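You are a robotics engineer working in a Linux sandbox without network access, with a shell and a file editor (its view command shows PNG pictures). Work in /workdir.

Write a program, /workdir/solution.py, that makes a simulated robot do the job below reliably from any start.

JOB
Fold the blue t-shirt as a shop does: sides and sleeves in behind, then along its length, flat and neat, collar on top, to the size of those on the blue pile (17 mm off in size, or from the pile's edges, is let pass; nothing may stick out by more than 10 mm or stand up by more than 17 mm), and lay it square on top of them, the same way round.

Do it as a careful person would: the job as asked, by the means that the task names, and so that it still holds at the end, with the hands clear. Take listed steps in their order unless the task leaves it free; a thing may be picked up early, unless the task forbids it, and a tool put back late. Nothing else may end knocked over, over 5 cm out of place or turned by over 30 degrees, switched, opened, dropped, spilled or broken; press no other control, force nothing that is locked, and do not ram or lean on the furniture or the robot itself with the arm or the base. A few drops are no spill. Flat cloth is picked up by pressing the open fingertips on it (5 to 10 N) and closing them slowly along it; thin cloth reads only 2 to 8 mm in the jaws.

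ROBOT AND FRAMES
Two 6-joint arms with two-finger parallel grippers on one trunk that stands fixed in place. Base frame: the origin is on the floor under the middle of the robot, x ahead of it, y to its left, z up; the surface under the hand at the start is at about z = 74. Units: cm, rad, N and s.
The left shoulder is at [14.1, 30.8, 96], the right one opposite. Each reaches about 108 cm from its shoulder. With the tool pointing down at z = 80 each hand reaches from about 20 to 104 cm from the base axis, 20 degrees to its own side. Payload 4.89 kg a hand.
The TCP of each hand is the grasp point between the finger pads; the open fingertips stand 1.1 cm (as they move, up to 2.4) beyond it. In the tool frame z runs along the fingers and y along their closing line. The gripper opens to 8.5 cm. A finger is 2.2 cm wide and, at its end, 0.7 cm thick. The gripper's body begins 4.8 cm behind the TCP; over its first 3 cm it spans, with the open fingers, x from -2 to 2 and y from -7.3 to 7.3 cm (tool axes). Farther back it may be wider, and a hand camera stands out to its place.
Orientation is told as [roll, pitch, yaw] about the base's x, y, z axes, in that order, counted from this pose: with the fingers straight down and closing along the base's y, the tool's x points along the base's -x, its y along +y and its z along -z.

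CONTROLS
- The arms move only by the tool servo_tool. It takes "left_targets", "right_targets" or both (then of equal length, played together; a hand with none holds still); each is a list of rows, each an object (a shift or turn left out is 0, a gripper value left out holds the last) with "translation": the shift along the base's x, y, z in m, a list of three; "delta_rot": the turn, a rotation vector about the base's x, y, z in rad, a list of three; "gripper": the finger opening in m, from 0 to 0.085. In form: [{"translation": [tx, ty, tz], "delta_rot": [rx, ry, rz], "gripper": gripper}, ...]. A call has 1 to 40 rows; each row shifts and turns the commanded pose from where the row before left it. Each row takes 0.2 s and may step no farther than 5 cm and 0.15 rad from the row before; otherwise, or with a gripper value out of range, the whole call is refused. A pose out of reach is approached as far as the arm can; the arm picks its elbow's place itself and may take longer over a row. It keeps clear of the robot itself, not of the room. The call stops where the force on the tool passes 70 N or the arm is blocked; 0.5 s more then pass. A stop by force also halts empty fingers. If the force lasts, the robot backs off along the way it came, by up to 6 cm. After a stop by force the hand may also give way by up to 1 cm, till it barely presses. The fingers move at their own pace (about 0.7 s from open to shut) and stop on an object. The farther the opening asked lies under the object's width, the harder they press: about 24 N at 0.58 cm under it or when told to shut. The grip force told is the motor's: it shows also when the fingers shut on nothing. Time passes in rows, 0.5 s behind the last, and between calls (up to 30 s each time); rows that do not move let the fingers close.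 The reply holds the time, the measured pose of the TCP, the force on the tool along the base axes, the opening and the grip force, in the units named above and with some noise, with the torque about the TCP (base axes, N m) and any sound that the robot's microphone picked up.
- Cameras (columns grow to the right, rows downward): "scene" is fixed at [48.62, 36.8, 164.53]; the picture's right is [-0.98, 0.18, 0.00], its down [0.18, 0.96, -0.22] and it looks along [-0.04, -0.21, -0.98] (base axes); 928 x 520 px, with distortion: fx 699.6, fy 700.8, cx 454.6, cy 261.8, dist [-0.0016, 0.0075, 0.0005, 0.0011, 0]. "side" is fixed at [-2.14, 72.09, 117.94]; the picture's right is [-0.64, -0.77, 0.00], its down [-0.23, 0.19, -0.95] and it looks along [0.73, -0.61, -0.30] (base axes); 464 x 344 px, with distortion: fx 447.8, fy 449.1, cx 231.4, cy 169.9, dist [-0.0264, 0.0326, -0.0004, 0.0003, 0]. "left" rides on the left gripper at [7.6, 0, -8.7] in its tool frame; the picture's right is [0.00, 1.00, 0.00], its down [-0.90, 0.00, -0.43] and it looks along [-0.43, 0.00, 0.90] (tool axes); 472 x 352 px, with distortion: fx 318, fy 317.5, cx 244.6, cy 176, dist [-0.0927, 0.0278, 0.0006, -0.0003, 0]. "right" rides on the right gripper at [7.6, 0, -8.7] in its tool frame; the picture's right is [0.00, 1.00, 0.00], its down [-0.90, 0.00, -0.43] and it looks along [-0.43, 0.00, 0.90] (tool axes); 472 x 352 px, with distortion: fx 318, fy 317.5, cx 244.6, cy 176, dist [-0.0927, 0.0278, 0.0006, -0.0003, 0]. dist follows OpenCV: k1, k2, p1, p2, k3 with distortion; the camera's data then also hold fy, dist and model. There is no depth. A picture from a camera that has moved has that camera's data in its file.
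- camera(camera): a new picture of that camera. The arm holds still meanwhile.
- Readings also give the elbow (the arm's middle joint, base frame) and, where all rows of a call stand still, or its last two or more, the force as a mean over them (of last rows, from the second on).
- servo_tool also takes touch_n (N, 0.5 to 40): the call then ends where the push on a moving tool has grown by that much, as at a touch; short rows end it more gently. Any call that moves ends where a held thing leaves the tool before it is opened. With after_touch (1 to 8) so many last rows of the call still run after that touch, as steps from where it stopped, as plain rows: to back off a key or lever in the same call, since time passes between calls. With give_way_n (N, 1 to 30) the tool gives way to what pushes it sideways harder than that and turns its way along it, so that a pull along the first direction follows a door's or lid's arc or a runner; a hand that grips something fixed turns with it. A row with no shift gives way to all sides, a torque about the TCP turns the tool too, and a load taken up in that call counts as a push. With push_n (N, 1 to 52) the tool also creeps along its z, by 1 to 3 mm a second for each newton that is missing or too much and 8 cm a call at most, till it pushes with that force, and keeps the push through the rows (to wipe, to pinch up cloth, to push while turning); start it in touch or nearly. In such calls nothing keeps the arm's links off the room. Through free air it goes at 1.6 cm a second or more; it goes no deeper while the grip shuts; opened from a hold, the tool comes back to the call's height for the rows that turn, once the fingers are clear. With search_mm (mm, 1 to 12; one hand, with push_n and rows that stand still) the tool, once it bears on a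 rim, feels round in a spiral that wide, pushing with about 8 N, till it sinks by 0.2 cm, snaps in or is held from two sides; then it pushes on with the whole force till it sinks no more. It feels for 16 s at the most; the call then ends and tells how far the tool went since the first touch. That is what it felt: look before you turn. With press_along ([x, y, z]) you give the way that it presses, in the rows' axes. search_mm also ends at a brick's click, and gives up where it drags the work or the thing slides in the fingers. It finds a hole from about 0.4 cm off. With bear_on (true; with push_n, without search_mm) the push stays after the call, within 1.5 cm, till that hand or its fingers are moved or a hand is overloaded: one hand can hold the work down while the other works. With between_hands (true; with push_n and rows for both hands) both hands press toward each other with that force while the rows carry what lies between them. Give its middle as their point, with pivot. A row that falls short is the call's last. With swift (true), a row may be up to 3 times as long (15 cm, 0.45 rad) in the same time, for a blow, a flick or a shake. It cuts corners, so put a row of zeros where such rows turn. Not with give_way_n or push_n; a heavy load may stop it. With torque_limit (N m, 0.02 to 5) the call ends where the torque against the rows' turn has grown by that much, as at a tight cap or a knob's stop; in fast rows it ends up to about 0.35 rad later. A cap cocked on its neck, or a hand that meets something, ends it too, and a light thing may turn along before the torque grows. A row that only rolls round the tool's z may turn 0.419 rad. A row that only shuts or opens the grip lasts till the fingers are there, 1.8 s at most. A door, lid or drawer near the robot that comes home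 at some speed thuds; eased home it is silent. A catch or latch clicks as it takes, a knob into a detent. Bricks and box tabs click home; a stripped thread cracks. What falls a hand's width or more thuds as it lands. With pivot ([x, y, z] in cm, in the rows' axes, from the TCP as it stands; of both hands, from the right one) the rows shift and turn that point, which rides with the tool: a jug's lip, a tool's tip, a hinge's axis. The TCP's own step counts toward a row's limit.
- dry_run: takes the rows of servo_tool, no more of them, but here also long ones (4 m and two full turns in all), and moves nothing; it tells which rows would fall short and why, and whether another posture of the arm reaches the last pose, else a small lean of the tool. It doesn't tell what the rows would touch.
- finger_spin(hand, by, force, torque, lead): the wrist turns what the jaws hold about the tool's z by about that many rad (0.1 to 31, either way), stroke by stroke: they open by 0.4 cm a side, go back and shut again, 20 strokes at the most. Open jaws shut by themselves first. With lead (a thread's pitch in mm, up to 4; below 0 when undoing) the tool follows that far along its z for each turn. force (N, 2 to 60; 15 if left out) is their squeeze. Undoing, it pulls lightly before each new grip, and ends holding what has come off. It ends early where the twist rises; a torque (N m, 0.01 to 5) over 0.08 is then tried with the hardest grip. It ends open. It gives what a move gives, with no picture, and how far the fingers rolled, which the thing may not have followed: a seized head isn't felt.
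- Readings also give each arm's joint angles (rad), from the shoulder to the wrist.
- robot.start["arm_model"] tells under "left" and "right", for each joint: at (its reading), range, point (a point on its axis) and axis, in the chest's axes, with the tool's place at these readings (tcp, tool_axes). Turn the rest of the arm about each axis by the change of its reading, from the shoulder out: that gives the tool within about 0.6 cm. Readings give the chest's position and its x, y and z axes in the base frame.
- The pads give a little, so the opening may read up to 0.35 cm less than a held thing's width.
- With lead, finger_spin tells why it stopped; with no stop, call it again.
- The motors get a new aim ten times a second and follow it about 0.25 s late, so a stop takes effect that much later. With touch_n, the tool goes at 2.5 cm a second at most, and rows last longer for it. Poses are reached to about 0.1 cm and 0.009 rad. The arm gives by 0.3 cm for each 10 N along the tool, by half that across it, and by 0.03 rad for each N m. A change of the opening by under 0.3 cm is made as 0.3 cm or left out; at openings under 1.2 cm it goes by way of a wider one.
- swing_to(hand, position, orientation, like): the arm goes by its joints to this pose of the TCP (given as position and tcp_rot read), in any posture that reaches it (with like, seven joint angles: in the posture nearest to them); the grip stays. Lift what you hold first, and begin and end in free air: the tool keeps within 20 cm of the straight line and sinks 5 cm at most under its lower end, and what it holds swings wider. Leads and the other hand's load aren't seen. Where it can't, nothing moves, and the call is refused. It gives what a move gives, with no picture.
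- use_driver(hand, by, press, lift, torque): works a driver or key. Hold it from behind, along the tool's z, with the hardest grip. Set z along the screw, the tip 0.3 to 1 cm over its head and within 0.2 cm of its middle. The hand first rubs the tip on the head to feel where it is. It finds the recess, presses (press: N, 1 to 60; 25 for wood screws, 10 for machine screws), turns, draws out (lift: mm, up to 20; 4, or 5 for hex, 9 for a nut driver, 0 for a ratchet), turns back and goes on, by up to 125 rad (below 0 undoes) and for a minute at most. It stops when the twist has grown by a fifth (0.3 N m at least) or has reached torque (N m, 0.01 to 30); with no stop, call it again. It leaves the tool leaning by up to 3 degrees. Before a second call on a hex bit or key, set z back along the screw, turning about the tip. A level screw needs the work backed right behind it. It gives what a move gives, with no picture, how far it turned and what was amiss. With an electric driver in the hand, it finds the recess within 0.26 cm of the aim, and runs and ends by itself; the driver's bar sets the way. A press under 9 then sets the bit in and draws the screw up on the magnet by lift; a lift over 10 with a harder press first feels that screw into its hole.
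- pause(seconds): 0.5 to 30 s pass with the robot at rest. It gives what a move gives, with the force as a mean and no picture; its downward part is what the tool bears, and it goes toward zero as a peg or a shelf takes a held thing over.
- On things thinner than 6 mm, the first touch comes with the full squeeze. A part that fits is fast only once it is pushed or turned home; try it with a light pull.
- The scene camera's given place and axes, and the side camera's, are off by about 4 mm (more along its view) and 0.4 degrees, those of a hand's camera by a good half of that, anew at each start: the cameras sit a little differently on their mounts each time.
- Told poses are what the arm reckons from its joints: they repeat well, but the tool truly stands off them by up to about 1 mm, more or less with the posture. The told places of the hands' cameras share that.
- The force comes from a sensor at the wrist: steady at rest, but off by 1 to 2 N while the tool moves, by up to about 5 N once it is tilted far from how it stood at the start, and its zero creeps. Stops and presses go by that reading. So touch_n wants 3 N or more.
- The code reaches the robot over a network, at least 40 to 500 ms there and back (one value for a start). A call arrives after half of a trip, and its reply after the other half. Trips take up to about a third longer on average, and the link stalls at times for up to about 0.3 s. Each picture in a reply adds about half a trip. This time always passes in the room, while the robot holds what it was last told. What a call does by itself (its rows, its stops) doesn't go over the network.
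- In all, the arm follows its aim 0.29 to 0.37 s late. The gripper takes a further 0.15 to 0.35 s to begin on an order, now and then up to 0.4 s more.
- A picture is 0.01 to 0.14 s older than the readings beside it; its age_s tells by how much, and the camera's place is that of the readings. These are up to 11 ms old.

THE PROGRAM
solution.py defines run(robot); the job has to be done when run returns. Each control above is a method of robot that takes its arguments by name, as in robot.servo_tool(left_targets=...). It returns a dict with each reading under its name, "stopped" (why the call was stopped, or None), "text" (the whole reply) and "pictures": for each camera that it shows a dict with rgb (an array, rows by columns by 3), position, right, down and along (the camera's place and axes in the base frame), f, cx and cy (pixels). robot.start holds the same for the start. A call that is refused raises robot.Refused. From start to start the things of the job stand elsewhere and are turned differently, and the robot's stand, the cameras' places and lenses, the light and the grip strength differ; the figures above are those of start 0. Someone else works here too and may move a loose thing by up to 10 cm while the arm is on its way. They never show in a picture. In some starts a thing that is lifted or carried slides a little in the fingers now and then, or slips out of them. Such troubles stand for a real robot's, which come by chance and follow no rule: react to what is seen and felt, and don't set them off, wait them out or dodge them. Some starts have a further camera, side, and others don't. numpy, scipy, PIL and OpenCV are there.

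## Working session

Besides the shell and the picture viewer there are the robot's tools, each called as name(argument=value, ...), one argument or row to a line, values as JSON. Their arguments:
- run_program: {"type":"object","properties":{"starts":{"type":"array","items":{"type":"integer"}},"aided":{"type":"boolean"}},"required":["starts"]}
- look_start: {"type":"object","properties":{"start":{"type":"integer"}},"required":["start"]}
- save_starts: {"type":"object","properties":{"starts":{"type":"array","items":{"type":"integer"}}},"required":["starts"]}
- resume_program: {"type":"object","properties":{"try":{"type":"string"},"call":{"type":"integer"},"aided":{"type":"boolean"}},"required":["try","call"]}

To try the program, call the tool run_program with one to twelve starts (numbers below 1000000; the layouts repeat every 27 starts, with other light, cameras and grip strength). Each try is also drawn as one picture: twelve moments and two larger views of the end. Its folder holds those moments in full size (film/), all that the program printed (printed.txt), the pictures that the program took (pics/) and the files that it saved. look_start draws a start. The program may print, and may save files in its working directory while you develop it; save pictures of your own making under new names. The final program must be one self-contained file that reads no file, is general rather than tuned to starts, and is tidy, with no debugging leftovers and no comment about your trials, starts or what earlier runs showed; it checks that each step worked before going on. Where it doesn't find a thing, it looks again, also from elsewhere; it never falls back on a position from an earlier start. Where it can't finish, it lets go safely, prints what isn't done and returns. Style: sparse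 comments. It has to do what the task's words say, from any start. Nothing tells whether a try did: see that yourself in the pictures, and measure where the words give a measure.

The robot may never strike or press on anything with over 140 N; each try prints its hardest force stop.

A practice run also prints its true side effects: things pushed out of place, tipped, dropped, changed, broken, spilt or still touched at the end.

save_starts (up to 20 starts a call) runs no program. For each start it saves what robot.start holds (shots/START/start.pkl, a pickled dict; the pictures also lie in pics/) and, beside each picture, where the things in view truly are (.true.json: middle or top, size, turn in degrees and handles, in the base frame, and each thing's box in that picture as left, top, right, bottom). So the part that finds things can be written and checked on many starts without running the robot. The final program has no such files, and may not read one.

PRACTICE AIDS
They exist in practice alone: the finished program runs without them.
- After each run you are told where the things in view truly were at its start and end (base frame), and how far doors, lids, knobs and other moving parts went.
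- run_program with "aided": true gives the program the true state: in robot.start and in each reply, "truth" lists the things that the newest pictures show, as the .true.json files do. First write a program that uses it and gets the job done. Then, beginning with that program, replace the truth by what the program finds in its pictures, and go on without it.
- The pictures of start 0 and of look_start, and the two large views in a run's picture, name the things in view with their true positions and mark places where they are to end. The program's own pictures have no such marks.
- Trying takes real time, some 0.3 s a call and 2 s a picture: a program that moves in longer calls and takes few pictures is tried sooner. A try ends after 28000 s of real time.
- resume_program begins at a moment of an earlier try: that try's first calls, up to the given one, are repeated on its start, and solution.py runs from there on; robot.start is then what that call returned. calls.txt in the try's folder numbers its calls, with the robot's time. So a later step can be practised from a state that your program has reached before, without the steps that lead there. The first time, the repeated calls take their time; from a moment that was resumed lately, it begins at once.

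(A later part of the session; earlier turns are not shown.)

```bash
cd /workdir && ls && wc -l dev/*.py && cat dev/base.py
```

```text
__pycache__
dev
pics
runs
shots
solution.py
start0
tmp
  186 dev/base.py
   33 dev/devtools.py
   18 dev/e1.py
   74 dev/e2.py
   49 dev/e3.py
   38 dev/e4.py
    8 dev/hook.py
   75 dev/mock.py
   16 dev/sheet.py
  137 dev/skills.py
   85 dev/skills2.py
   32 dev/view.py
  102 dev/vision.py
  853 total
"""Spreads a crumpled t-shirt, folds it as a shop does and lays it on the pile."""
import itertools

import cv2
import numpy as np
from scipy import ndimage as ndi
from scipy import optimize
from scipy.spatial.transform import Rotation as Rot

HANDS = ("left", "right")
SIDE = {"left": 1, "right": -1}
UP = np.array([0.0, 0.0, 1.0])
DOWN = np.diag([-1.0, 1.0, -1.0])
CAMERA_AT = np.array([7.6, 0.0, -8.7])
CAMERA_AXES = np.array([[0, -0.902, -0.431], [1, 0, 0], [0, -0.431, 0.902]])
OPEN = 8.5


class Trouble(Exception):
    pass


def unit(v):
    v = np.asarray(v, float)
    return v / (np.linalg.norm(v) + 1e-12)


def perp(v):
    return np.array([-v[1], v[0]])


def heading(angle):
    return np.array([np.cos(angle), np.sin(angle)])


def at(xy, z):
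    return np.array([xy[0], xy[1], z], float)


def spin(axis, angle):
    return Rot.from_rotvec(unit(axis) * angle).as_matrix()


def turn_between(R, S):
    return Rot.from_matrix(S @ R.T).as_rotvec()


def pointing(along, yaw=0.0):
    """The tool turned by yaw about the vertical, then leant the shortest way to point along."""
    along = unit(along)
    return spin(np.cross(-UP, along), np.arccos(np.clip(-along[2], -1, 1))) @ spin(UP, yaw) @ DOWN


def tip_length(opening):
    return np.sqrt(5.75 ** 2 - (opening / 2 - 0.55) ** 2) - 3.3


class Arm:
    """Closed-form model of one arm with its elbow up, for reach and clearance."""

    def __init__(self, hand, start):
        model = start["arm_model"][hand]
        point = np.array(model["point"]) + start["chest position"]
        across = unit(model["axis"][1])
        flat = lambda v: np.linalg.norm(v - across * (v @ across))
        self.base = point[0]
        self.upper, self.fore = flat(point[3] - point[1]), flat(point[4] - point[3])
        self.offset = (point[5] - point[0]) @ across
        self.link = abs((point[6] - point[5]) @ unit(model["axis"][5]))
        tcp = np.array(model["tcp"]) + start["chest position"]
        self.tool = abs((tcp - point[5]) @ unit(model["axis"][6]))

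    def balls(self, p, R):
        """Balls (x, y, z, radius) that fill the arm at this pose, or None if it is out of reach."""
        wrist = p - self.tool * R[:, 2]
        d = (wrist - self.base)[:2]
        if np.linalg.norm(d) < 28:
            return None
        out = at(heading(np.arctan2(d[1], d[0]) - np.arcsin(self.offset / np.linalg.norm(d))), 0)
        across = np.cross(UP, out)
        link = np.cross(R[:, 2], across)
        if np.linalg.norm(link) < 0.4:
            return None
        link = unit(link)
        if R[:, 0] @ link > 0.98:
            return None
        bend = wrist - self.link * link
        fore = bend - self.offset * across
        run, rise = (fore - self.base) @ out, (fore - self.base)[2]
        span = np.hypot(run, rise)
        if not 20 < span < self.upper + self.fore - 1.0:
            return None
        lift = np.arctan2(rise, run) + np.arccos(
            (self.upper ** 2 + span ** 2 - self.fore ** 2) / (2 * self.upper * span))
        elbow = self.base + self.upper * (out * np.cos(lift) + UP * np.sin(lift))
        inner = self.offset * across
        rods = [(self.base + inner, elbow + inner, 7.0, 8), (elbow, fore, 5.0, 8), (fore, bend, 5.5, 3),
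                (bend, wrist + 2 * link, 5.0, 3), (wrist - 2 * R[:, 2], p - 9 * R[:, 2], 4.8, 5),
                (p + R @ [0, -3.8, -5.8], p + R @ [0, 3.8, -5.8], 2.4, 3), (p + R @ [5, 0, -11], p + R @ [8.3, 0, -10.3], 2.8, 2),
                (p + R @ [0, -1.5, 0], p + R @ [0, 1.5, 0], 1.6, 2)]
        return np.vstack([np.column_stack([np.linspace(a, b, n), np.full(n, r)]) for a, b, r, n in rods])


def gap(a, b):
    return (np.linalg.norm(a[:, None, :3] - b[None, :, :3], axis=2) - a[:, None, 3] - b[None, :, 3]).min()


class Rig:
    """Moves the two arms along lists of poses."""

    def __init__(self, robot):
        self.robot = robot
        self.last = robot.start
        self.arm = {hand: Arm(hand, robot.start) for hand in HANDS}
        self.table = 74.0
        self.wall = 200.0

    def pose(self, hand):
        R = Rot.from_euler("xyz", self.last[hand + "_tcp_rot"]).as_matrix() @ DOWN
        return np.array(self.last[hand + "_position"], float), R

    def force(self, hand):
        return np.array(self.last[hand + "_contact_force"], float)

    def opening(self, hand):
        return self.last[hand + "_opening"]

    def balls(self, hand, pose):
        """The arm's balls at a pose that it reaches without touching the table or the wall, else None."""
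        b = self.arm[hand].balls(*pose)
        if b is None or (b[:, 0] + b[:, 3]).max() > self.wall or (b[8:-2, 2] - b[8:-2, 3]).min() < self.table + 0.5:
            return None
        return b

    def clearance(self, poses):
        balls = [self.balls(hand, poses[hand]) for hand in poses]
        if any(b is None for b in balls):
            return -100.0
        return gap(*balls) if len(balls) == 2 else 100.0

    def reaching(self, hand, p, R):
        """R leant just as far as the arm needs to reach p."""
        arm = self.arm[hand]
        axis = np.cross(at(p - arm.base, 0), UP)
        for lean in sorted(np.arange(-15, 33) * 0.04, key=abs):
            S = spin(axis, lean) @ R
            if self.balls(hand, (p, S)) is not None:
                return S
        return R

    def steps(self, ways, speed, start=None):
        """Cuts ways (hand: list of poses) into steps of one row each, the hands in time with each other."""
        now = start or {hand: self.pose(hand) for hand in ways}
        out = {hand: [now[hand]] for hand in ways}
        for i in range(max(map(len, ways.values()))):
            legs = {}
            for hand, way in ways.items():
                (p, R), (q, S) = out[hand][-1], way[min(i, len(way) - 1)]
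                legs[hand] = p, R, q - p, turn_between(R, R if S is None else S)
            n = int(np.ceil(max(max(np.linalg.norm(d) / speed, np.linalg.norm(w) / 0.14, 0.1)
                                for _, _, d, w in legs.values())))
            for hand, (p, R, d, w) in legs.items():
                out[hand] += [(p + d * k / n, Rot.from_rotvec(w * k / n).as_matrix() @ R) for k in range(1, n + 1)]
        return out

    def move(self, ways, speed=4.8, grip=None, **options):
        """Follows the ways at speed cm a row and tells whether the hands got to their ends."""
        steps = self.steps(ways, speed)
        rows = {hand: [{"translation": ((q - p) / 100).tolist(), "delta_rot": turn_between(R, S).tolist()}
                       for (p, R), (q, S) in zip(way, way[1:])] for hand, way in steps.items()}
        if grip is not None:
            for hand in rows:
                rows[hand][0]["gripper"] = grip / 100
        for i in range(0, len(next(iter(rows.values()))), 40):
            self.servo({hand: r[i:i + 40] for hand, r in rows.items()}, **options)
            ends = {hand: way[min(i + 40, len(way) - 1)][0] for hand, way in steps.items()}
            if self.last["stopped"] or any(np.linalg.norm(self.pose(h)[0] - p) > 1.5 for h, p in ends.items()):
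                return False
        return True

    def servo(self, rows, **options):
        self.last = self.robot.servo_tool(**{hand + "_targets": r for hand, r in rows.items()}, **options)

    def picture(self, camera):
        return self.robot.camera(camera=camera)["pictures"][camera]
```

```bash
cd /workdir && cat dev/vision.py dev/skills.py
```

```text
CELL = 0.2


def project(pic, points):
    d = np.asarray(points, float) - pic["position"]
    depth = d @ np.asarray(pic["along"])
    x, y = (d @ np.asarray(pic[axis]) / np.maximum(depth, 1e-3) for axis in ("right", "down"))
    k1, k2, p1, p2, k3 = pic.get("dist", np.zeros(5))
    r2 = np.minimum(x * x + y * y, 1.5)
    radial = 1 + r2 * (k1 + r2 * (k2 + r2 * k3))
    u = pic["f"] * (x * radial + 2 * p1 * x * y + p2 * (r2 + 2 * x * x)) + pic["cx"]
    v = pic.get("fy", pic["f"]) * (y * radial + p1 * (r2 + 2 * y * y) + 2 * p2 * x * y) + pic["cy"]
    return np.where((depth > 1)[..., None], np.stack([u, v], -1), -1e4)


def camera_pose(eye, target, top=(-1, 0, 0)):
    """The tool's pose that sets its camera at eye, looking at target, with top at the top of the picture."""
    along = unit(target - eye)
    right = unit(np.cross(along, top))
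    R = Rot.from_matrix(np.column_stack([right, np.cross(along, right), along]) @ CAMERA_AXES.T).as_matrix()
    return eye - R @ CAMERA_AT, R


def unhidden(pic, pose):
    """The pixels of a hand's picture that its own open fingers don't cover."""
    free = np.full(pic["rgb"].shape[:2], 255, np.uint8)
    p, R = pose
    for side in (-1, 1):
        for box in (((-1.25, 1.25), (4.1, 5.3), (-3.0, 1.25)), ((-1.2, 1.2), (4.1, 6.2), (-4.6, -1.0)),
                    ((-1.7, 1.7), (4.1, 7.6), (-5.0, -2.9))):
            corners = np.array(list(itertools.product(*box))) * [1, side, 1]
            hull = cv2.convexHull(project(pic, p + corners @ R.T).astype(np.int32))
            cv2.fillConvexPoly(free, hull, 0)
    return free


class Plan:
    """A picture redrawn as seen from straight above, on a level plane; rows run along x, columns along y."""

    def __init__(self, pic, free, middle, z, half=45.0, cell=CELL):
        self.pic, self.z, self.cell = pic, z, cell
        self.origin = np.asarray(middle[:2], float) - half
        n = int(2 * half / cell)
        self.xy = self.origin + cell * np.stack(np.mgrid[:n, :n], -1)
        uv = project(pic, np.dstack([self.xy, np.full((n, n), z)])).astype(np.float32)
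        self.rgb = cv2.remap(pic["rgb"], uv[..., 0], uv[..., 1], cv2.INTER_LINEAR, borderMode=cv2.BORDER_REPLICATE)
        self.seen = cv2.remap(free, uv[..., 0], uv[..., 1], cv2.INTER_LINEAR) > 250
        r, g, b = cv2.GaussianBlur(self.rgb.astype(np.float32), (0, 0), 0.7).transpose(2, 0, 1) + 6
        self.grey = (r + g + b) / 3
        self.blueness = (b - r) / (b + r)
        plain = np.median(self.blueness[self.seen & (self.grey >= np.median(self.grey[self.seen]))])
        self.blueness -= plain
        self.print = self.seen & (self.blueness < -0.22) & (self.grey > 50)
        blue = ndi.binary_opening(self.seen & (self.blueness > 0.27), iterations=2)
        self.cloth = ndi.binary_fill_holes(blue | ndi.binary_dilation(self.print, iterations=int(0.9 / cell))
                                           & ndi.binary_closing(blue, iterations=int(5 / cell)))

    def blobs(self, least=60.0):
        labels, n = ndi.label(self.cloth)
        found = [Blob(self, labels == i + 1) for i in range(n) if (labels == i + 1).sum() * self.cell ** 2 > least]
        return sorted(found, key=lambda blob: -blob.area)

    def sample(self, field, xy):
        index = (np.asarray(xy, float) - self.origin) / self.cell
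        return ndi.map_coordinates(field.astype(np.float32), np.moveaxis(index, -1, 0), order=1, mode="nearest")


class Blob:
    """One patch of cloth in a plan."""

    def __init__(self, plan, mask):
        self.plan, self.mask = plan, mask
        self.area = mask.sum() * plan.cell ** 2
        self.middle = plan.xy[mask].mean(0)
        line = max(cv2.findContours(mask.astype(np.uint8), cv2.RETR_EXTERNAL, cv2.CHAIN_APPROX_NONE)[0], key=len)
        self.outline = plan.origin + plan.cell * line[:, 0, ::-1]
        rim = ndi.binary_dilation(mask, iterations=3)
        self.whole = plan.seen[rim].all() and not (rim[[0, -1]].any() or rim[:, [0, -1]].any())
        self.print = plan.print & mask
        self.print_area = self.print.sum() * plan.cell ** 2

    def ends(self):
        d = np.linalg.norm(self.outline[:, None] - self.outline[None], axis=2)
        return self.outline[list(np.unravel_index(d.argmax(), d.shape))]

    def inward(self, tip, reach=4.0):
        inside = self.plan.xy[self.mask]
        return unit(inside[np.linalg.norm(inside - tip, axis=1) < reach].mean(0) - tip)


def near_edge(pic, free, table):
    """(certainty, x) of the table's edge on the robot's side: a step from dark floor to light top."""
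    plan = Plan(pic, free, (50, pic["position"][1]), table, half=40, cell=0.4)
    grey = np.log(plan.grey)
    usable = (plan.seen & ~ndi.binary_dilation(plan.cloth, iterations=8))
    usable = usable[4:] & usable[:-4]
    step = np.where(usable, np.clip(grey[4:] - grey[:-4], -0.3, 0.3), 0).sum(1) / np.maximum(usable.sum(1), 60)
    step = ndi.uniform_filter1d(step, 3)
    row = step[:int(58 / 0.4)].argmax()
    return step[row], plan.origin[0] + (row + 2) * plan.cell


class Folder:
    def __init__(self, robot):
        self.rig = Rig(robot)
        self.table = 74.0
        self.edge = None
        self.spot = None

    def parking(self, hand, clear_of):
        y = max(SIDE[hand] * clear_of[1] + 48, 42) * SIDE[hand]
        p = np.array([40.0, np.clip(y, -100, 100), self.table + 38])
        return p, DOWN

    def look(self, target, height=62.0, z=0.4, hand=None):
        """Looks down on a place with one hand's camera while the other hand keeps out of the way."""
        rig = self.rig
        hand = hand or ("left" if target[1] > -12 else "right")
        other = HANDS[hand == "left"]
        home = unit(rig.arm[hand].base[:2] - target)
        for back in np.arange(0, 70, 2.0):
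            view = camera_pose(at(target + back * home, self.table + height), at(target + [0.1 * height, 0], self.table))
            if rig.arm[hand].balls(*view) is not None and rig.arm[hand].balls(view[0] + UP, view[1]) is not None:
                break
        self.travel({hand: view, other: self.parking(other, target)}, grip=OPEN)
        pic = rig.picture(hand)
        self.free = unhidden(pic, rig.pose(hand))
        return Plan(pic, self.free, target, self.table + z)

    def travel(self, goals, grip=None):
        """Takes empty hands to these poses, over everything on the table."""
        rig = self.rig
        safe = self.table + 13
        ways = {}
        for hand, (q, S) in goals.items():
            p, R = rig.pose(hand)
            a, b = at(p, max(p[2], safe)), at(q, max(q[2], safe))
            ways[hand] = [(a, rig.reaching(hand, a, R)), (b, rig.reaching(hand, b, S)), (q, S)]
        for k in (0, 2):
            if all(np.linalg.norm(w[k][0] - (rig.pose(h)[0] if k == 0 else w[1][0])) < 0.5 for h, w in ways.items()):
                for h, w in ways.items():
                    w[k] = None
        ways = {h: [x for x in w if x is not None] for h, w in ways.items()}
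        ok = rig.move(ways, grip=grip)
        if not ok:
            log("travel short")
            rig.move({h: [g] for h, g in goals.items()})
        return ok

    def pinch_poses(self, hand, xy, across, opening, slack=1.6):
        """(cost, pose) for each way of setting the fingertips on xy, closing about along across."""
        yaw0 = np.arctan2(across[1], across[0]) - np.pi / 2
        out = []
        for twist, lean, half in itertools.product((0, .3, -.3, .6, -.6, .9, -.9, 1.25, -1.25, 1.57), np.arange(-4, 5) * 0.165, (0, np.pi)):
            if abs(twist) > slack:
                continue
            yaw = (yaw0 + twist + half + np.pi) % (2 * np.pi) - np.pi
            if abs(yaw) > 2.0:
                continue
            R = spin(UP, yaw) @ DOWN @ spin([0, 1, 0], lean)
            p = at(xy, self.table) - R @ [-1.1 * np.sign(lean) * 0, 0, tip_length(opening)] + UP * 1.1 * abs(np.sin(lean))
            if self.rig.arm[hand].balls(p, R) is not None and self.rig.arm[hand].balls(p + 6 * UP, R) is not None:
                out.append((abs(twist) + 1.5 * abs(lean) + 0.1 * abs(yaw), (p, R)))
        return sorted(out, key=lambda c: c[0])

    def pair_poses(self, spots, opening):
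        """The best way to share two (place, closing line) spots between the hands: cost, poses, spot of each hand."""
        best = (np.inf, None, None)
        for order in ((0, 1), (1, 0)):
            options = [self.pinch_poses(hand, *spots[i], opening)[:14] for hand, i in zip(HANDS, order)]
            crossed = 0.03 * (spots[order[1]][0][1] - spots[order[0]][0][1])
            for (a, left), (b, right) in sorted(itertools.product(*options), key=lambda c: c[0][0] + c[1][0]):
                if a + b + crossed > best[0]:
                    break
                poses = {"left": left, "right": right}
                if self.rig.clearance(poses) > 1.5:
                    best = (a + b + crossed, poses, dict(zip(HANDS, order)))
                    break
        return best

    def pinch(self, poses, opening, push=7.0, mode=0):
        rig = self.rig
        self.travel({h: (p + 6 * UP, R) for h, (p, R) in poses.items()}, grip=opening)
        tiny = {"translation": [0, 0, 1e-5]}
        shut = [dict(tiny, gripper=w / 100) for w in np.linspace(opening, 0, 6)[1:]] + [tiny] * 2
        if mode == 0:
            rig.move({h: [(p + 0.5 * UP, R)] for h, (p, R) in poses.items()}, speed=2.5)
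            rig.servo({h: [tiny] * 3 + shut for h in poses}, push_n=push, press_along=[0, 0, -1])
        else:
            rig.move({h: [(p + 1.0 * UP, R), (p + 0.2 * UP, R)] for h, (p, R) in poses.items()}, speed=2.5)
            rig.servo({h: shut for h in poses})

    def carrying(self, hand, p, R, lean=(0, 0)):
        """R set upright, closing along x or y, whichever is nearer, leant as asked and as reach demands."""
        return p, self.rig.reaching(hand, p, pointing([lean[0], lean[1], -1], R))

    def hang_and_lay(self, yaws, way, length, width=None, inward=0.0):
        rig = self.rig
        x0, y0 = self.spot
        held = {h: rig.pose(h)[0] for h in HANDS}
        apart = np.linalg.norm(held["left"] - held["right"])
        end = x0 + way * 19
        begin = end - way * (length + 9)
        top = self.table + length + 5

        def both(x, z, span, lean=0.0):
            return {h: self.carrying(h, np.array([x, y0 + SIDE[h] * span / 2, z]), yaws[h], (lean, -SIDE[h] * inward)) for h in HANDS}

        def follow(*keys, **kw):
            return rig.move({h: [k[h] for k in keys] for h in HANDS}, **kw)

        up = {h: (held[h] + 14 * UP, rig.reaching(h, held[h] + 14 * UP, rig.pose(h)[1])) for h in HANDS}
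        if width is None:
            mid = np.clip(begin, 50, 70)
            follow(up, both(mid, top, apart))
            wide = both(mid, top, 48)
            follow({h: (wide[h][0], None) for h in HANDS}, speed=0.35, touch_n=3.5)
            width = np.linalg.norm(rig.pose("left")[0] - rig.pose("right")[0]) - 0.8
            log("width", width)
            first = []
        else:
            first = [up, both(np.clip(begin, 50, 70), top, width)]
        keys = first + [both(begin, top, width), both(begin + way * 4, top - 5, width),
               both(begin + way * (length * 0.55 + 4), top - 5 - length / 2, width, -way * 0.2),
               both(end - way * 4, self.table + 5, width, -way * 0.5), both(end, self.table + 3, width, -way * 0.5)]
        follow(*keys, speed=4.4)
        rig.servo({h: [{"gripper": 0.035, "translation": [0, 0, 1e-5]}] + [{"translation": [0, 0, 1e-5]}] * 2 for h in HANDS})
        follow(both(end + way * 3, self.table + 9, width, -way * 0.5))

    def shirt(self, guess, **kw):
        for _ in range(3):
            plan = self.look(guess, **kw)
            blob = min(plan.blobs(), key=lambda b: np.linalg.norm(b.middle - guess))
            if blob.whole:
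                break
            guess = blob.middle
        return blob
```

```bash
cd /workdir && cat dev/skills2.py dev/devtools.py dev/e4.py dev/e3.py dev/mk.sh
```

```text
TIP = 2.42
STILL = {"translation": [0.0, 0.0, 1e-5]}


def tip_pose(tip, R):
    """The pose that sets the middle of the shut fingertips on tip."""
    return tip - TIP * R[:, 2], R


class Folder(Folder):
    def stances(self, across, twists=(0.0,), leans=(0, 1, -1, 2, -2, 3, -3, 4, -4)):
        """(cost, R) for tools that close along across, upright or leant about that line."""
        for twist, lean, half in itertools.product(twists, leans, (0, np.pi)):
            yaw = (np.arctan2(across[1], across[0]) - np.pi / 2 + twist + half + np.pi) % (2 * np.pi) - np.pi
            yield abs(twist) + 0.25 * abs(lean) + 0.08 * abs(yaw), spin(UP, yaw) @ DOWN @ spin([0, 1, 0], 0.16 * lean)

    def choose(self, jobs, hands=HANDS, margin=1.0):
        """Shares the jobs (lists of (cost, way)) between the hands: the cheapest ways that are free."""
        rig = self.rig

        def free(hand, job):
            found = []
            for cost, way in sorted(job, key=lambda option: option[0]):
                balls = list(itertools.takewhile(lambda b: b is not None, (rig.balls(hand, pose) for pose in way)))
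                if len(balls) == len(way):
                    found.append((cost - 0.004 * SIDE[hand] * way[0][0][1], way, balls))
                if len(found) == (1 if len(jobs) == 1 else 12):
                    break
            return found

        options = [(sum(o[0] for o in combo), order, combo) for order in itertools.permutations(hands, len(jobs))
                   for combo in itertools.product(*(free(hand, job) for hand, job in zip(order, jobs)))]
        for _, order, combo in sorted(options, key=lambda option: option[0]):
            if len(combo) == 1 or min(gap(a, b) for a, b in zip(combo[0][2], combo[1][2])) > margin:
                return {hand: o[1] for hand, o in zip(order, combo)}
        return None

    def footing(self, xy, R, z=None):
        return tip_pose(at(xy, (z or self.table) + 1.1 * abs(R[2, 0])), R)

    def fold_job(self, edge, inward, crease, bite=2.5, opening=3.5, rise=0.8, tilt=0.5, land=1.3):
        """Ways that pinch the cloth's edge and lay it over about a crease that far inside it."""
        grip = edge + bite * inward
        arm = crease - bite
        axis = np.cross(at(inward, 0), -UP)
        job = []
        for cost, R in self.stances(inward):
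            foot = 1.1 * abs(R[2, 0])
            way = [self.footing(edge + (bite - opening / 2) * inward, R), self.footing(grip - 0.15 * inward, R)]
            for s in np.linspace(0, 1, 7)[1:]:
                along = arm * (1 - np.cos(np.pi * s) * (0.75 + 0.25 * abs(np.cos(np.pi * s))))
                z = self.table + foot + rise * arm * np.sin(np.pi * s) + land * s
                way.append(tip_pose(at(grip + along * inward, z), spin(axis, tilt * s) @ R))
            p, S = way[-1]
            way += [(p + at(0.3 * inward, 0.7), S), (p + at(2.5 * inward, 5), S)]
            job.append((cost, way))
        return job

    def grasp(self, ways, opening, push=6.0, high=0.25):
        """Presses the open fingertips on the first pose of each way and shuts them on the way to the second."""
        rig = self.rig
        self.travel({h: (way[0][0] + 5 * UP, way[0][1]) for h, way in ways.items()}, grip=opening)
        zero = {h: rig.force(h)[2] for h in ways}
        lift = high + tip_length(opening) - TIP
        rig.move({h: [(way[0][0] + (lift + 0.8) * UP, way[0][1]), (way[0][0] + lift * UP, way[0][1])] for h, way in ways.items()}, speed=2.5)
        rows = {}
        for h, way in ways.items():
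            down = np.clip(0.03 * (push - rig.force(h)[2] + zero[h]), -0.8, 0.2) / 100
            shift = (way[1][0] - way[0][0]) / 500
            rows[h] = [{"translation": [0, 0, -down]}] + [
                {"translation": (shift + [0, 0, (tip_length(b) - tip_length(a)) / 100 + 1e-5]).tolist(), "gripper": b / 100}
                for a, b in zip(np.linspace(opening, 0, 6), np.linspace(opening, 0, 6)[1:])] + [STILL]
        rig.servo(rows)

    def stroke(self, ways, opening=3.5, speed=3.0, **kw):
        rig = self.rig
        self.grasp(ways, opening, **kw)
        rig.move({h: way[2:-2] for h, way in ways.items()}, speed=speed)
        self.release(ways)

    def release(self, ways, opening=3.0):
        rig = self.rig
        rig.move({h: [rig.pose(h), way[-2], way[-2], way[-2], way[-2], way[-1]] for h, way in ways.items()}, speed=2.5, grip=opening)


import time, pickle, json
_T0 = time.time()
def log(*a):
    with open("log.txt", "a") as f:
        print("[%4.0f]" % (time.time() - _T0), *[np.round(x, 2).tolist() if isinstance(x, (np.ndarray, float)) else x for x in a], file=f)
_servo = Rig.servo
def _logged(self, rows, **o):
    _servo(self, rows, **o)
    r = self.last
    self.calls = getattr(self, "calls", 0) + 1
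    extra = [l for l in r["text"].split("\n") if not l.startswith(("left_", "right_", "chest", "time", "left joints", "right joints"))]
    log("#%d t=%.1f n=%d" % (self.calls, r["time"], len(next(iter(rows.values())))), o or "", *[(h[0], r[h + "_position"], r[h + "_opening"], r[h + "_contact_force"]) for h in rows], *extra)
Rig.servo = _logged
def _picture(self, camera):
    r = self.robot.camera(camera=camera)
    self.calls = getattr(self, "calls", 0) + 1
    t = [x for x in r.get("truth", []) if x["name"] == "blue t-shirt"]
    if t: self.tee = t[0]
    self.truth = r.get("truth")
    log("#%d pic" % self.calls, camera, *[(x["own_corners"], x["neck"], x["lies_open"], x["top_z"]) for x in t])
    pic = r["pictures"][camera]
    pickle.dump(dict(pic=pic, pose=self.pose(camera) if camera in HANDS else None, truth=r.get("truth"), camera=camera), open("p%03d.pkl" % self.calls, "wb"))
    return pic
Rig.picture = _picture

_ARM = {'left': {'point': [[6.0, 42.0, 0.0], [8.95, 28.52, 0.0], [8.95, 28.52, 0.0], [3.4, 40.71, 42.41], [40.27, 48.77, 31.8], [42.98, 36.36, 31.8], [52.76, 38.49, 21.81]], 'axis': [[0.0, 0.0, -1.0], [-0.2134, 0.977, 0.0], [0.0, 0.0, 0.0], [-0.2134, 0.977, 0.0], [0.2134, -0.977, 0.0], [0.977, 0.2134, 0.0008], [-0.0009, 0.0005, 1.0]], 'tcp': [52.77, 38.49, 7.6]}, 'right': {'point': [[6.0, -42.0, 0.0], [3.12, -28.5, 0.0], [3.12, -28.5, 0.0], [14.6, -39.45, 41.55], [51.75, -31.52, 31.87], [49.1, -19.1, 31.87], [58.86, -17.02, 21.85]], 'axis': [[0.0, 0.0, 1.0], [-0.2087, 0.978, 0.0], [0.0, 0.0, 0.0], [-0.2087, 0.978, 0.0], [0.2087, -0.978, 0.0], [-0.978, -0.2087, 0.0019], [-0.0019, -0.0004, -1.0]], 'tcp': [58.83, -17.02, 7.64]}}
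_init = Rig.__init__
def _init2(self, robot):
    robot.start.setdefault("arm_model", _ARM)
    robot.start.setdefault("chest position", [0, 0, 96])
    _init(self, robot)
Rig.__init__ = _init2

def frame(blob, o, v):
    for _ in range(2):
        u = perp(v); q = (blob.outline - o) @ np.array([u, v]).T
        sides = [np.polyfit(*q[(s * q[:, 0] > 10) & (q[:, 1] > 3) & (q[:, 1] < 21)].T[::-1], 1) for s in (1, -1)]
        slope, mid = (sides[0] + sides[1]) / 2
        v = unit(v + slope * u)
        o = o + mid * u + v * np.median(q[(abs(q[:, 0]) < 11) & (q[:, 1] < 5), 1])
    u = perp(v)
    return o, u, v, (blob.outline - o) @ np.array([u, v]).T

def side_view(f, hand, eye, target):
    f.rig.move({hand: [camera_pose(np.array(eye, float), np.array(target, float), (0, 0, 1))]})
    f.rig.picture(hand)

def run(robot):
    f = Folder(robot); rig = f.rig
    rig.wall = 39 + 68
    pic = robot.start["pictures"]["left"]
    blob = Plan(pic, unhidden(pic, rig.pose("left")), (64, 0), 74.4).blobs()[0]
    o, u, v, q = frame(blob, np.array([43.0, -0.5]), np.array([1.0, 0]))
    L = q[:, 1].max(); log(o, v, L)
    half = 9.7
    for s in (1, -1):
        if s < 0:
            blob = f.shirt(o + 21 * v, height=56); q = (blob.outline - o) @ np.array([u, v]).T
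        side = np.median(s * q[(s * q[:, 0] > 10) & (q[:, 1] > 1.5) & (q[:, 1] < 5), 0])
        sl = q[(s * q[:, 0] > 10) & (abs(q[:, 1] - 32) < 0.5)]; sl = (s * sl[:, 0]).max()
        jobs = [f.fold_job(o + s * side * u + 2.0 * v, -s * u, side - half), f.fold_job(o + s * sl * u + 32 * v, -s * u, sl - half)]
        ways = f.choose(jobs); log(side, sl, ways is not None)
        f.stroke(ways)
    blob = f.shirt(o + 21 * v, height=52); q = (blob.outline - o) @ np.array([u, v]).T
    hem = np.median(q[(abs(q[:, 0]) < 8) & (q[:, 1] < 5), 1]); L = q[:, 1].max()
    jobs = [f.fold_job(o + s * 6.5 * u + hem * v, v, L - hem - 22.3, land=2.2) for s in (1, -1)]
    ways = f.choose(jobs); log(hem, L, ways is not None)
    f.stroke(ways, speed=4, high=0.45)
    blob = f.shirt(o + 31 * v, height=42, z=1.2)
    side_view(f, "left", [55, 30, 95], [74, 0, 75])

def yaw_of(R):
    y = R[:, 1]
    return np.arctan2(-y[0], y[1])

def final_yaws(f, snap=None):
    rig = f.rig
    d = (rig.pose("left")[0] - rig.pose("right")[0])[:2]
    turn = np.pi / 2 - np.arctan2(d[1], d[0])
    return {h: float(np.clip((yaw_of(rig.pose(h)[1]) + turn + np.pi) % (2 * np.pi) - np.pi, -2.2, 2.2)) for h in HANDS}

def run(robot):
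    f = Folder(robot); rig = f.rig
    T = robot.start["truth"]
    c = np.array([t for t in T if t["name"] == "blue t-shirt"][0]["centre"][:2])
    key = {(62.8,36.5):0,(69.2,39.2):1,(81.1,-6.3):2,(54.9,31.4):3,(63.6,10.2):4,(62.9,-6.8):6,(41.5,42.3):9,(77.5,-1.6):13,(49.5,-19.5):15,(62.7,-6.5):17,(67.2,25.0):19,(58.4,-2.3):21}[tuple(c)]
    f.edge = {0:29,1:39,2:54,3:24,4:39,6:34,9:19,13:49,15:24,17:34,19:34,21:34}[key]
    py = {0:78,1:68,2:40,3:66,4:47,6:35,9:84,13:33,15:22,17:36,19:60,21:38}[key]
    f.spot = np.array([max(f.edge + 23, 62), min(0, py - 46)])
    mode = key % 2
    blob = f.shirt(c, height=50, z=0.8)
    log("edge", near_edge(blob.plan.pic, f.free, 74), blob.area, blob.ends())
    spots = [(e + 0.7 * blob.inward(e), blob.inward(e)) for e in blob.ends()]
    cost, poses, who = f.pair_poses(spots, 4.0)
    log(cost, who)
    f.pinch(poses, 4.0, mode=mode)
    way = 1 if key in (2, 13, 4, 17, 0, 3) else -1
    f.hang_and_lay(final_yaws(f), way, 38)
    blob = f.shirt(f.spot)
    log(blob.area, blob.print_area)
    up = blob.print_area > 5
    oc = np.array(rig.tee["own_corners"])[:, :2]; nk = np.array(rig.tee["neck"])[:2]
    hem = key in (0, 1, 2, 3, 4, 6, 9, 13)
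    if hem:
        v = unit(nk - oc[:2].mean(0)); u = unit(oc[1] - oc[0])
        spots = [(oc[0] + 1.2 * u + 0.7 * v, v), (oc[1] - 1.2 * u + 0.7 * v, v)]
    else:
        v = unit(oc[:2].mean(0) - nk); u = unit(oc[3] - oc[2])
        spots = [(oc[2] + 1.2 * u + 0.7 * v, v), (oc[3] - 1.2 * u + 0.7 * v, v)]
    cost, poses, who = f.pair_poses(spots, 4.0)
    log(cost, who)
    f.pinch(poses, 4.0, mode=mode)
    d = (poses["left"][0] - poses["right"][0])[:2]
    body_far = np.dot(-perp(d), blob.middle - poses["right"][0][:2]) > 0
    way = (-1 if body_far else 1) * (-1 if up else 1)
    log("way", way, up, body_far)
    f.hang_and_lay(final_yaws(f), way, 39 if hem else 34)
    blob = f.shirt(f.spot)
    print(key, hem, way, blob.area, blob.print_area, rig.calls, round(time.time() - _T0))
#!/bin/bash
cd /workdir/dev; cat base.py vision.py skills.py skills2.py devtools.py "$@" > ../solution.py; python3 -m py_compile ../solution.py && echo built
```

```bash
cd /workdir && sed -i 's/side_view(f, "left", \[55, 30, 95\], \[74, 0, 75\])/side_view(f, "left", [45, 25, 98], [74, 0, 75])/' dev/e4.py && dev/mk.sh e4.py && ls runs runs/006_start4 && cat runs/006_start4/calls.txt && cat runs/006_start4/log.txt && cat dev/view.py dev/sheet.py
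```

```text
built
runs:
002_start1
004_start4
005_start13
005_start17
005_start21
005_start26
005_start4
005_start6
006_start0
006_start1
006_start13
006_start15
006_start17
006_start19
006_start2
006_start21
006_start3
006_start4
006_start6
006_start9

runs/006_start4:
calls.txt
film
film.png
log.txt
p002.pkl
p012.pkl
p022.pkl
pics
printed.txt
solution.py
1 2.2 s servo_tool
2 2.5 s camera
3 6.7 s servo_tool
4 8.2 s servo_tool
5 12.3 s servo_tool
6 15.7 s servo_tool
7 18.2 s servo_tool
8 23.4 s servo_tool
9 25.5 s servo_tool
10 26.9 s servo_tool
11 30.8 s servo_tool
12 31.0 s camera
13 34.5 s servo_tool
14 36.0 s servo_tool
15 45.0 s servo_tool
16 48.3 s servo_tool
17 50.6 s servo_tool
18 55.9 s servo_tool
19 58.0 s servo_tool
20 59.3 s servo_tool
21 62.9 s servo_tool
22 63.1 s camera
[   4] #1 t=2.2 n=7  ('l', [67.77, 10.11, 113.25], 8.51, [-0.6, 0.4, 0.4]) ('r', [39.94, -41.95, 111.94], 8.51, [0.1, -0.5, -0.3])
[   5] #2 pic left ([[65.3, 9.6, 74.1], [61.8, 15.3, 74.1], [59.6, 18.8, 74.5], [70.3, 3.0, 74.1]], [63.3, 21.7, 74.1], 0.24, 81.3)
[   5] edge (np.float64(0.0), np.float64(10.8)) 334.0 [[72.4, 0.4], [59.2, 23.2]]
[   6] -0.54 {'left': 1, 'right': 0}
[  13] #3 t=6.7 n=14  ('l', [59.5, 22.63, 82.28], 3.99, [0.7, -0.2, 0.2]) ('r', [71.98, 0.9, 82.31], 3.99, [0.3, -0.8, 0.0])
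[  38] #4 t=8.2 n=3  ('l', [59.45, 22.62, 76.8], 3.99, [0.9, -0.4, 3.6]) ('r', [71.98, 0.9, 76.82], 3.99, [0.2, -0.4, 1.5])
[ 159] #5 t=12.3 n=10 {'push_n': 7.0, 'press_along': [0, 0, -1]} ('l', [59.47, 22.65, 76.83], 0.23, [0.6, 0.6, 6.6]) ('r', [71.99, 1.01, 76.78], 0.26, [-0.2, -0.7, 6.1])
[ 253] #6 t=15.7 n=11  ('l', [49.96, 12.49, 116.7], 0.23, [0.5, -0.3, -0.7]) ('r', [49.88, -12.59, 116.66], 0.26, [0.6, -0.6, -0.5])
[ 296] #7 t=18.2 n=33 {'touch_n': 3.5} ('l', [50.01, 14.71, 116.83], 0.23, [0.2, -3.4, -0.1]) ('r', [49.9, -14.91, 116.74], 0.26, [0.3, 2.7, -0.2]) stopped in row 9 (right hand): the force on the tool changed by as much as was asked; the commanded pose now lies on the row's line, as far along as the tool got
[ 296] width 28.82
[ 371] #8 t=23.4 n=21  ('l', [81.04, 14.47, 76.99], 0.23, [-0.5, -1.1, 0.9]) ('r', [81.07, -14.38, 77.07], 0.26, [-0.8, 0.8, 0.4])
[ 392] #9 t=25.5 n=3  ('l', [81.04, 14.49, 76.96], 3.56, [-0.5, 0.4, 0.6]) ('r', [81.08, -14.46, 77.07], 3.46, [-0.1, -1.2, 0.5])
[ 397] #10 t=26.9 n=2  ('l', [83.98, 14.44, 83.04], 3.56, [0.1, -0.2, 0.6]) ('r', [83.99, -14.49, 83.02], 3.46, [-0.2, -0.8, 0.0])
[ 401] #11 t=30.8 n=14  ('l', [59.55, 5.06, 125.87], 8.51, [0.3, 0.5, 0.0]) ('r', [40.05, -47.95, 111.92], 8.51, [0.3, -0.1, -0.5])
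[ 404] #12 pic left ([[53.6, -19.9, 74.9], [41.0, 5.6, 75.2], [64.4, 20.9, 74.1], [79.1, -12.0, 74.1]], [84.0, 12.5, 74.5], 0.82, 77.3)
[ 404] 1210.2 0.0
[ 404] -0.48 {'left': 1, 'right': 0}
[ 409] #13 t=34.5 n=10  ('l', [42.24, 4.91, 82.22], 3.99, [0.4, -0.4, -0.3]) ('r', [53.76, -18.55, 82.26], 3.99, [0.2, -0.2, -0.3])
[ 416] #14 t=36.0 n=3  ('l', [42.15, 4.83, 76.78], 3.99, [-0.1, -0.1, 0.4]) ('r', [53.71, -18.41, 76.76], 3.99, [0.2, -0.8, 0.4])
[ 555] #15 t=45.0 n=10 {'push_n': 7.0, 'press_along': [0, 0, -1]} ('l', [42.15, 4.81, 76.66], 0.33, [0.4, -0.3, 7.5]) ('r', [53.76, -18.4, 76.56], 0.76, [1.2, 0.0, 7.1])
[ 555] way -1 False True
[ 600] #16 t=48.3 n=12  ('l', [69.92, 13.05, 117.8], 0.33, [-0.2, 0.1, -0.4]) ('r', [69.86, -13.06, 117.74], 0.26, [-0.4, -0.3, -0.4])
[ 625] #17 t=50.6 n=32 {'touch_n': 3.5} ('l', [69.91, 14.77, 117.82], 0.33, [-0.2, -3.1, 0.2]) ('r', [69.88, -14.93, 117.83], 0.26, [-0.1, 2.1, -0.2]) stopped in row 8 (left hand): the force on the tool changed by as much as was asked; the commanded pose now lies on the row's line, as far along as the tool got
[ 625] width 28.9
[ 702] #18 t=55.9 n=22  ('l', [43.06, 14.49, 76.98], 0.26, [0.9, -2.2, 0.0]) ('r', [42.99, -14.46, 76.91], 0.26, [0.2, 0.7, -0.4])
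[ 715] #19 t=58.0 n=3  ('l', [43.03, 14.49, 77.01], 3.46, [1.4, -0.3, 2.4]) ('r', [43.05, -14.44, 76.97], 3.46, [0.7, -1.0, 1.0])
[ 719] #20 t=59.3 n=2  ('l', [39.98, 14.49, 82.95], 3.46, [0.5, -1.0, -0.7]) ('r', [39.91, -14.44, 82.92], 3.46, [-0.6, -0.7, -1.1])
[ 722] #21 t=62.9 n=13  ('l', [59.56, 5.0, 125.96], 8.51, [0.3, 0.3, 0.2]) ('r', [40.02, -48.07, 111.97], 8.51, [0.1, -0.3, -0.3])
[ 725] #22 pic left ([[42.8, -15.3, 75.6], [43.1, 13.9, 74.9], [74.0, 17.4, 74.1], [74.0, -18.9, 74.1]], [84.8, 0.4, 74.2], 0.92, 76.4)
import sys,glob,pickle,os
sys.path.insert(0,'/workdir/dev')
exec(open('/workdir/dev/base.py').read()+open('/workdir/dev/vision.py').read())
from sheet import sheet
def load(f):
    d=pickle.load(open(f,'rb')); pic=d['pic']
    d['free']=unhidden(pic,d['pose']) if d['pose'] is not None else np.full(pic['rgb'].shape[:2],255,np.uint8)
    d['tee']=([t for t in d['truth'] or [] if t['name']=='blue t-shirt'] or [None])[0]
    return d
def axis_point(pic,z=74.4):
    return (pic['position']+pic['along']*(z-pic['position'][2])/pic['along'][2])[:2]
def plan_of(f,half=30,z=74.4,cell=0.2,mid=None):
    d=load(f)
    if mid is None:
        mid=axis_point(d['pic'],z)-[5,0]
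        B=Plan(d['pic'],d['free'],mid,z).blobs()
        if B: mid=min(B,key=lambda b:np.linalg.norm(b.middle-mid)).middle
    return d,Plan(d['pic'],d['free'],mid,z,half=half,cell=cell)
def px(P,xy):
    i=(np.asarray(xy)[...,:2]-P.origin)/P.cell; n=P.rgb.shape[0]
    return np.round(np.stack([n-1-i[...,1],n-1-i[...,0]],-1)).astype(np.int32)
def draw(f,half=30,z=74.4,cell=None,marks=True,mid=None):
    d,P=plan_of(f,half,z,cell or half/200,mid)
    v=np.ascontiguousarray(P.rgb[::-1,::-1,::-1]); v=cv2.convertScaleAbs(v,alpha=1.15)
    if d['tee'] and marks:
        for c,col in zip(d['tee']['own_corners']+[d['tee']['neck']],[(0,0,255),(0,255,0),(255,0,255),(0,255,255),(255,255,255)]): cv2.circle(v,tuple(px(P,c).tolist()),3,col,-1)
    cv2.putText(v,f.split('/')[-2][:16]+' '+f.split('/')[-1][:4],(3,14),0,.5,(0,0,0),2)
    return v,P,d
def pk(run,i): return sorted(glob.glob(f'/workdir/runs/{run}/p*.pkl'))[i]
if __name__=='__main__':
    w,cols,half=int(sys.argv[1]),int(sys.argv[2]),float(sys.argv[3])
    sheet([draw(f,half)[0] for f in sys.argv[4:]],w=w,cols=cols,gain=1)
import sys,cv2,numpy as np,os
def sheet(files,out='tmp/s.png',w=464,cols=4,gain=1.2):
    ims=[]
    for f in files:
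        im=cv2.imread(f) if isinstance(f,str) else f
        h=int(im.shape[0]*w/im.shape[1]);im=cv2.convertScaleAbs(cv2.resize(im,(w,h),interpolation=cv2.INTER_AREA),alpha=gain)
        if isinstance(f,str): cv2.putText(im,f.split('/')[1][:14]+' '+os.path.basename(f)[:-4] if f.startswith('runs') else os.path.basename(f),(3,14),0,.45,(0,255,255),1)
        ims.append(im)
    rows=[]
    for i in range(0,len(ims),cols):
        r=ims[i:i+cols];H=max(x.shape[0] for x in r)
        r=[cv2.copyMakeBorder(x,0,H-x.shape[0],0,0,0) for x in r]+[np.zeros((H,w,3),np.uint8)]*(min(cols,len(ims))-len(r))
        rows.append(np.hstack(r))
    cv2.imwrite(out,np.vstack(rows))
if __name__=='__main__':
    sheet(sys.argv[3:],w=int(sys.argv[1]),cols=int(sys.argv[2]))
```

resume_program(
  try="006_start4",
  call=22,
  aided=true,
)

```text
start 4: the program ran to its end; ended at 124 s after 23 calls; force stops 0; side effects: none; picture: runs/007_start4/film.png
truly, at the start (base frame, cm): blue t-shirt middle [63.6, 10.2, 76.6], its own corners (two of the hem, then the upper outer ends) [[65.3, 9.6, 74.1], [61.8, 15.3, 74.1], [59.6, 18.8, 74.5], [70.3, 3.0, 74.1]], the middle of its top edge [63.3, 21.7, 74.1], 24% lying open; folded blue t-shirt middle [68.2, 47.5, 79.2], turned -92.0 degrees; folded blue t-shirt middle [68.5, 46.8, 77.1], turned -91.0 degrees; folded blue t-shirt middle [69.1, 47.2, 75.0], turned -93.0 degrees
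truly, at the end (base frame, cm): blue t-shirt middle [72.9, -0.4, 75.2], its own corners (two of the hem, then the upper outer ends) [[83.4, -3.8, 75.6], [82.3, 5.0, 76.0], [73.9, 4.3, 75.6], [73.4, -2.0, 75.5]], the middle of its top edge [84.7, 0.2, 74.2], 28% lying open; folded blue t-shirt middle [68.2, 47.5, 79.2], turned -92.0 degrees; folded blue t-shirt middle [68.5, 46.8, 77.1], turned -91.0 degrees; folded blue t-shirt middle [69.1, 47.2, 75.0], turned -93.0 degrees
```

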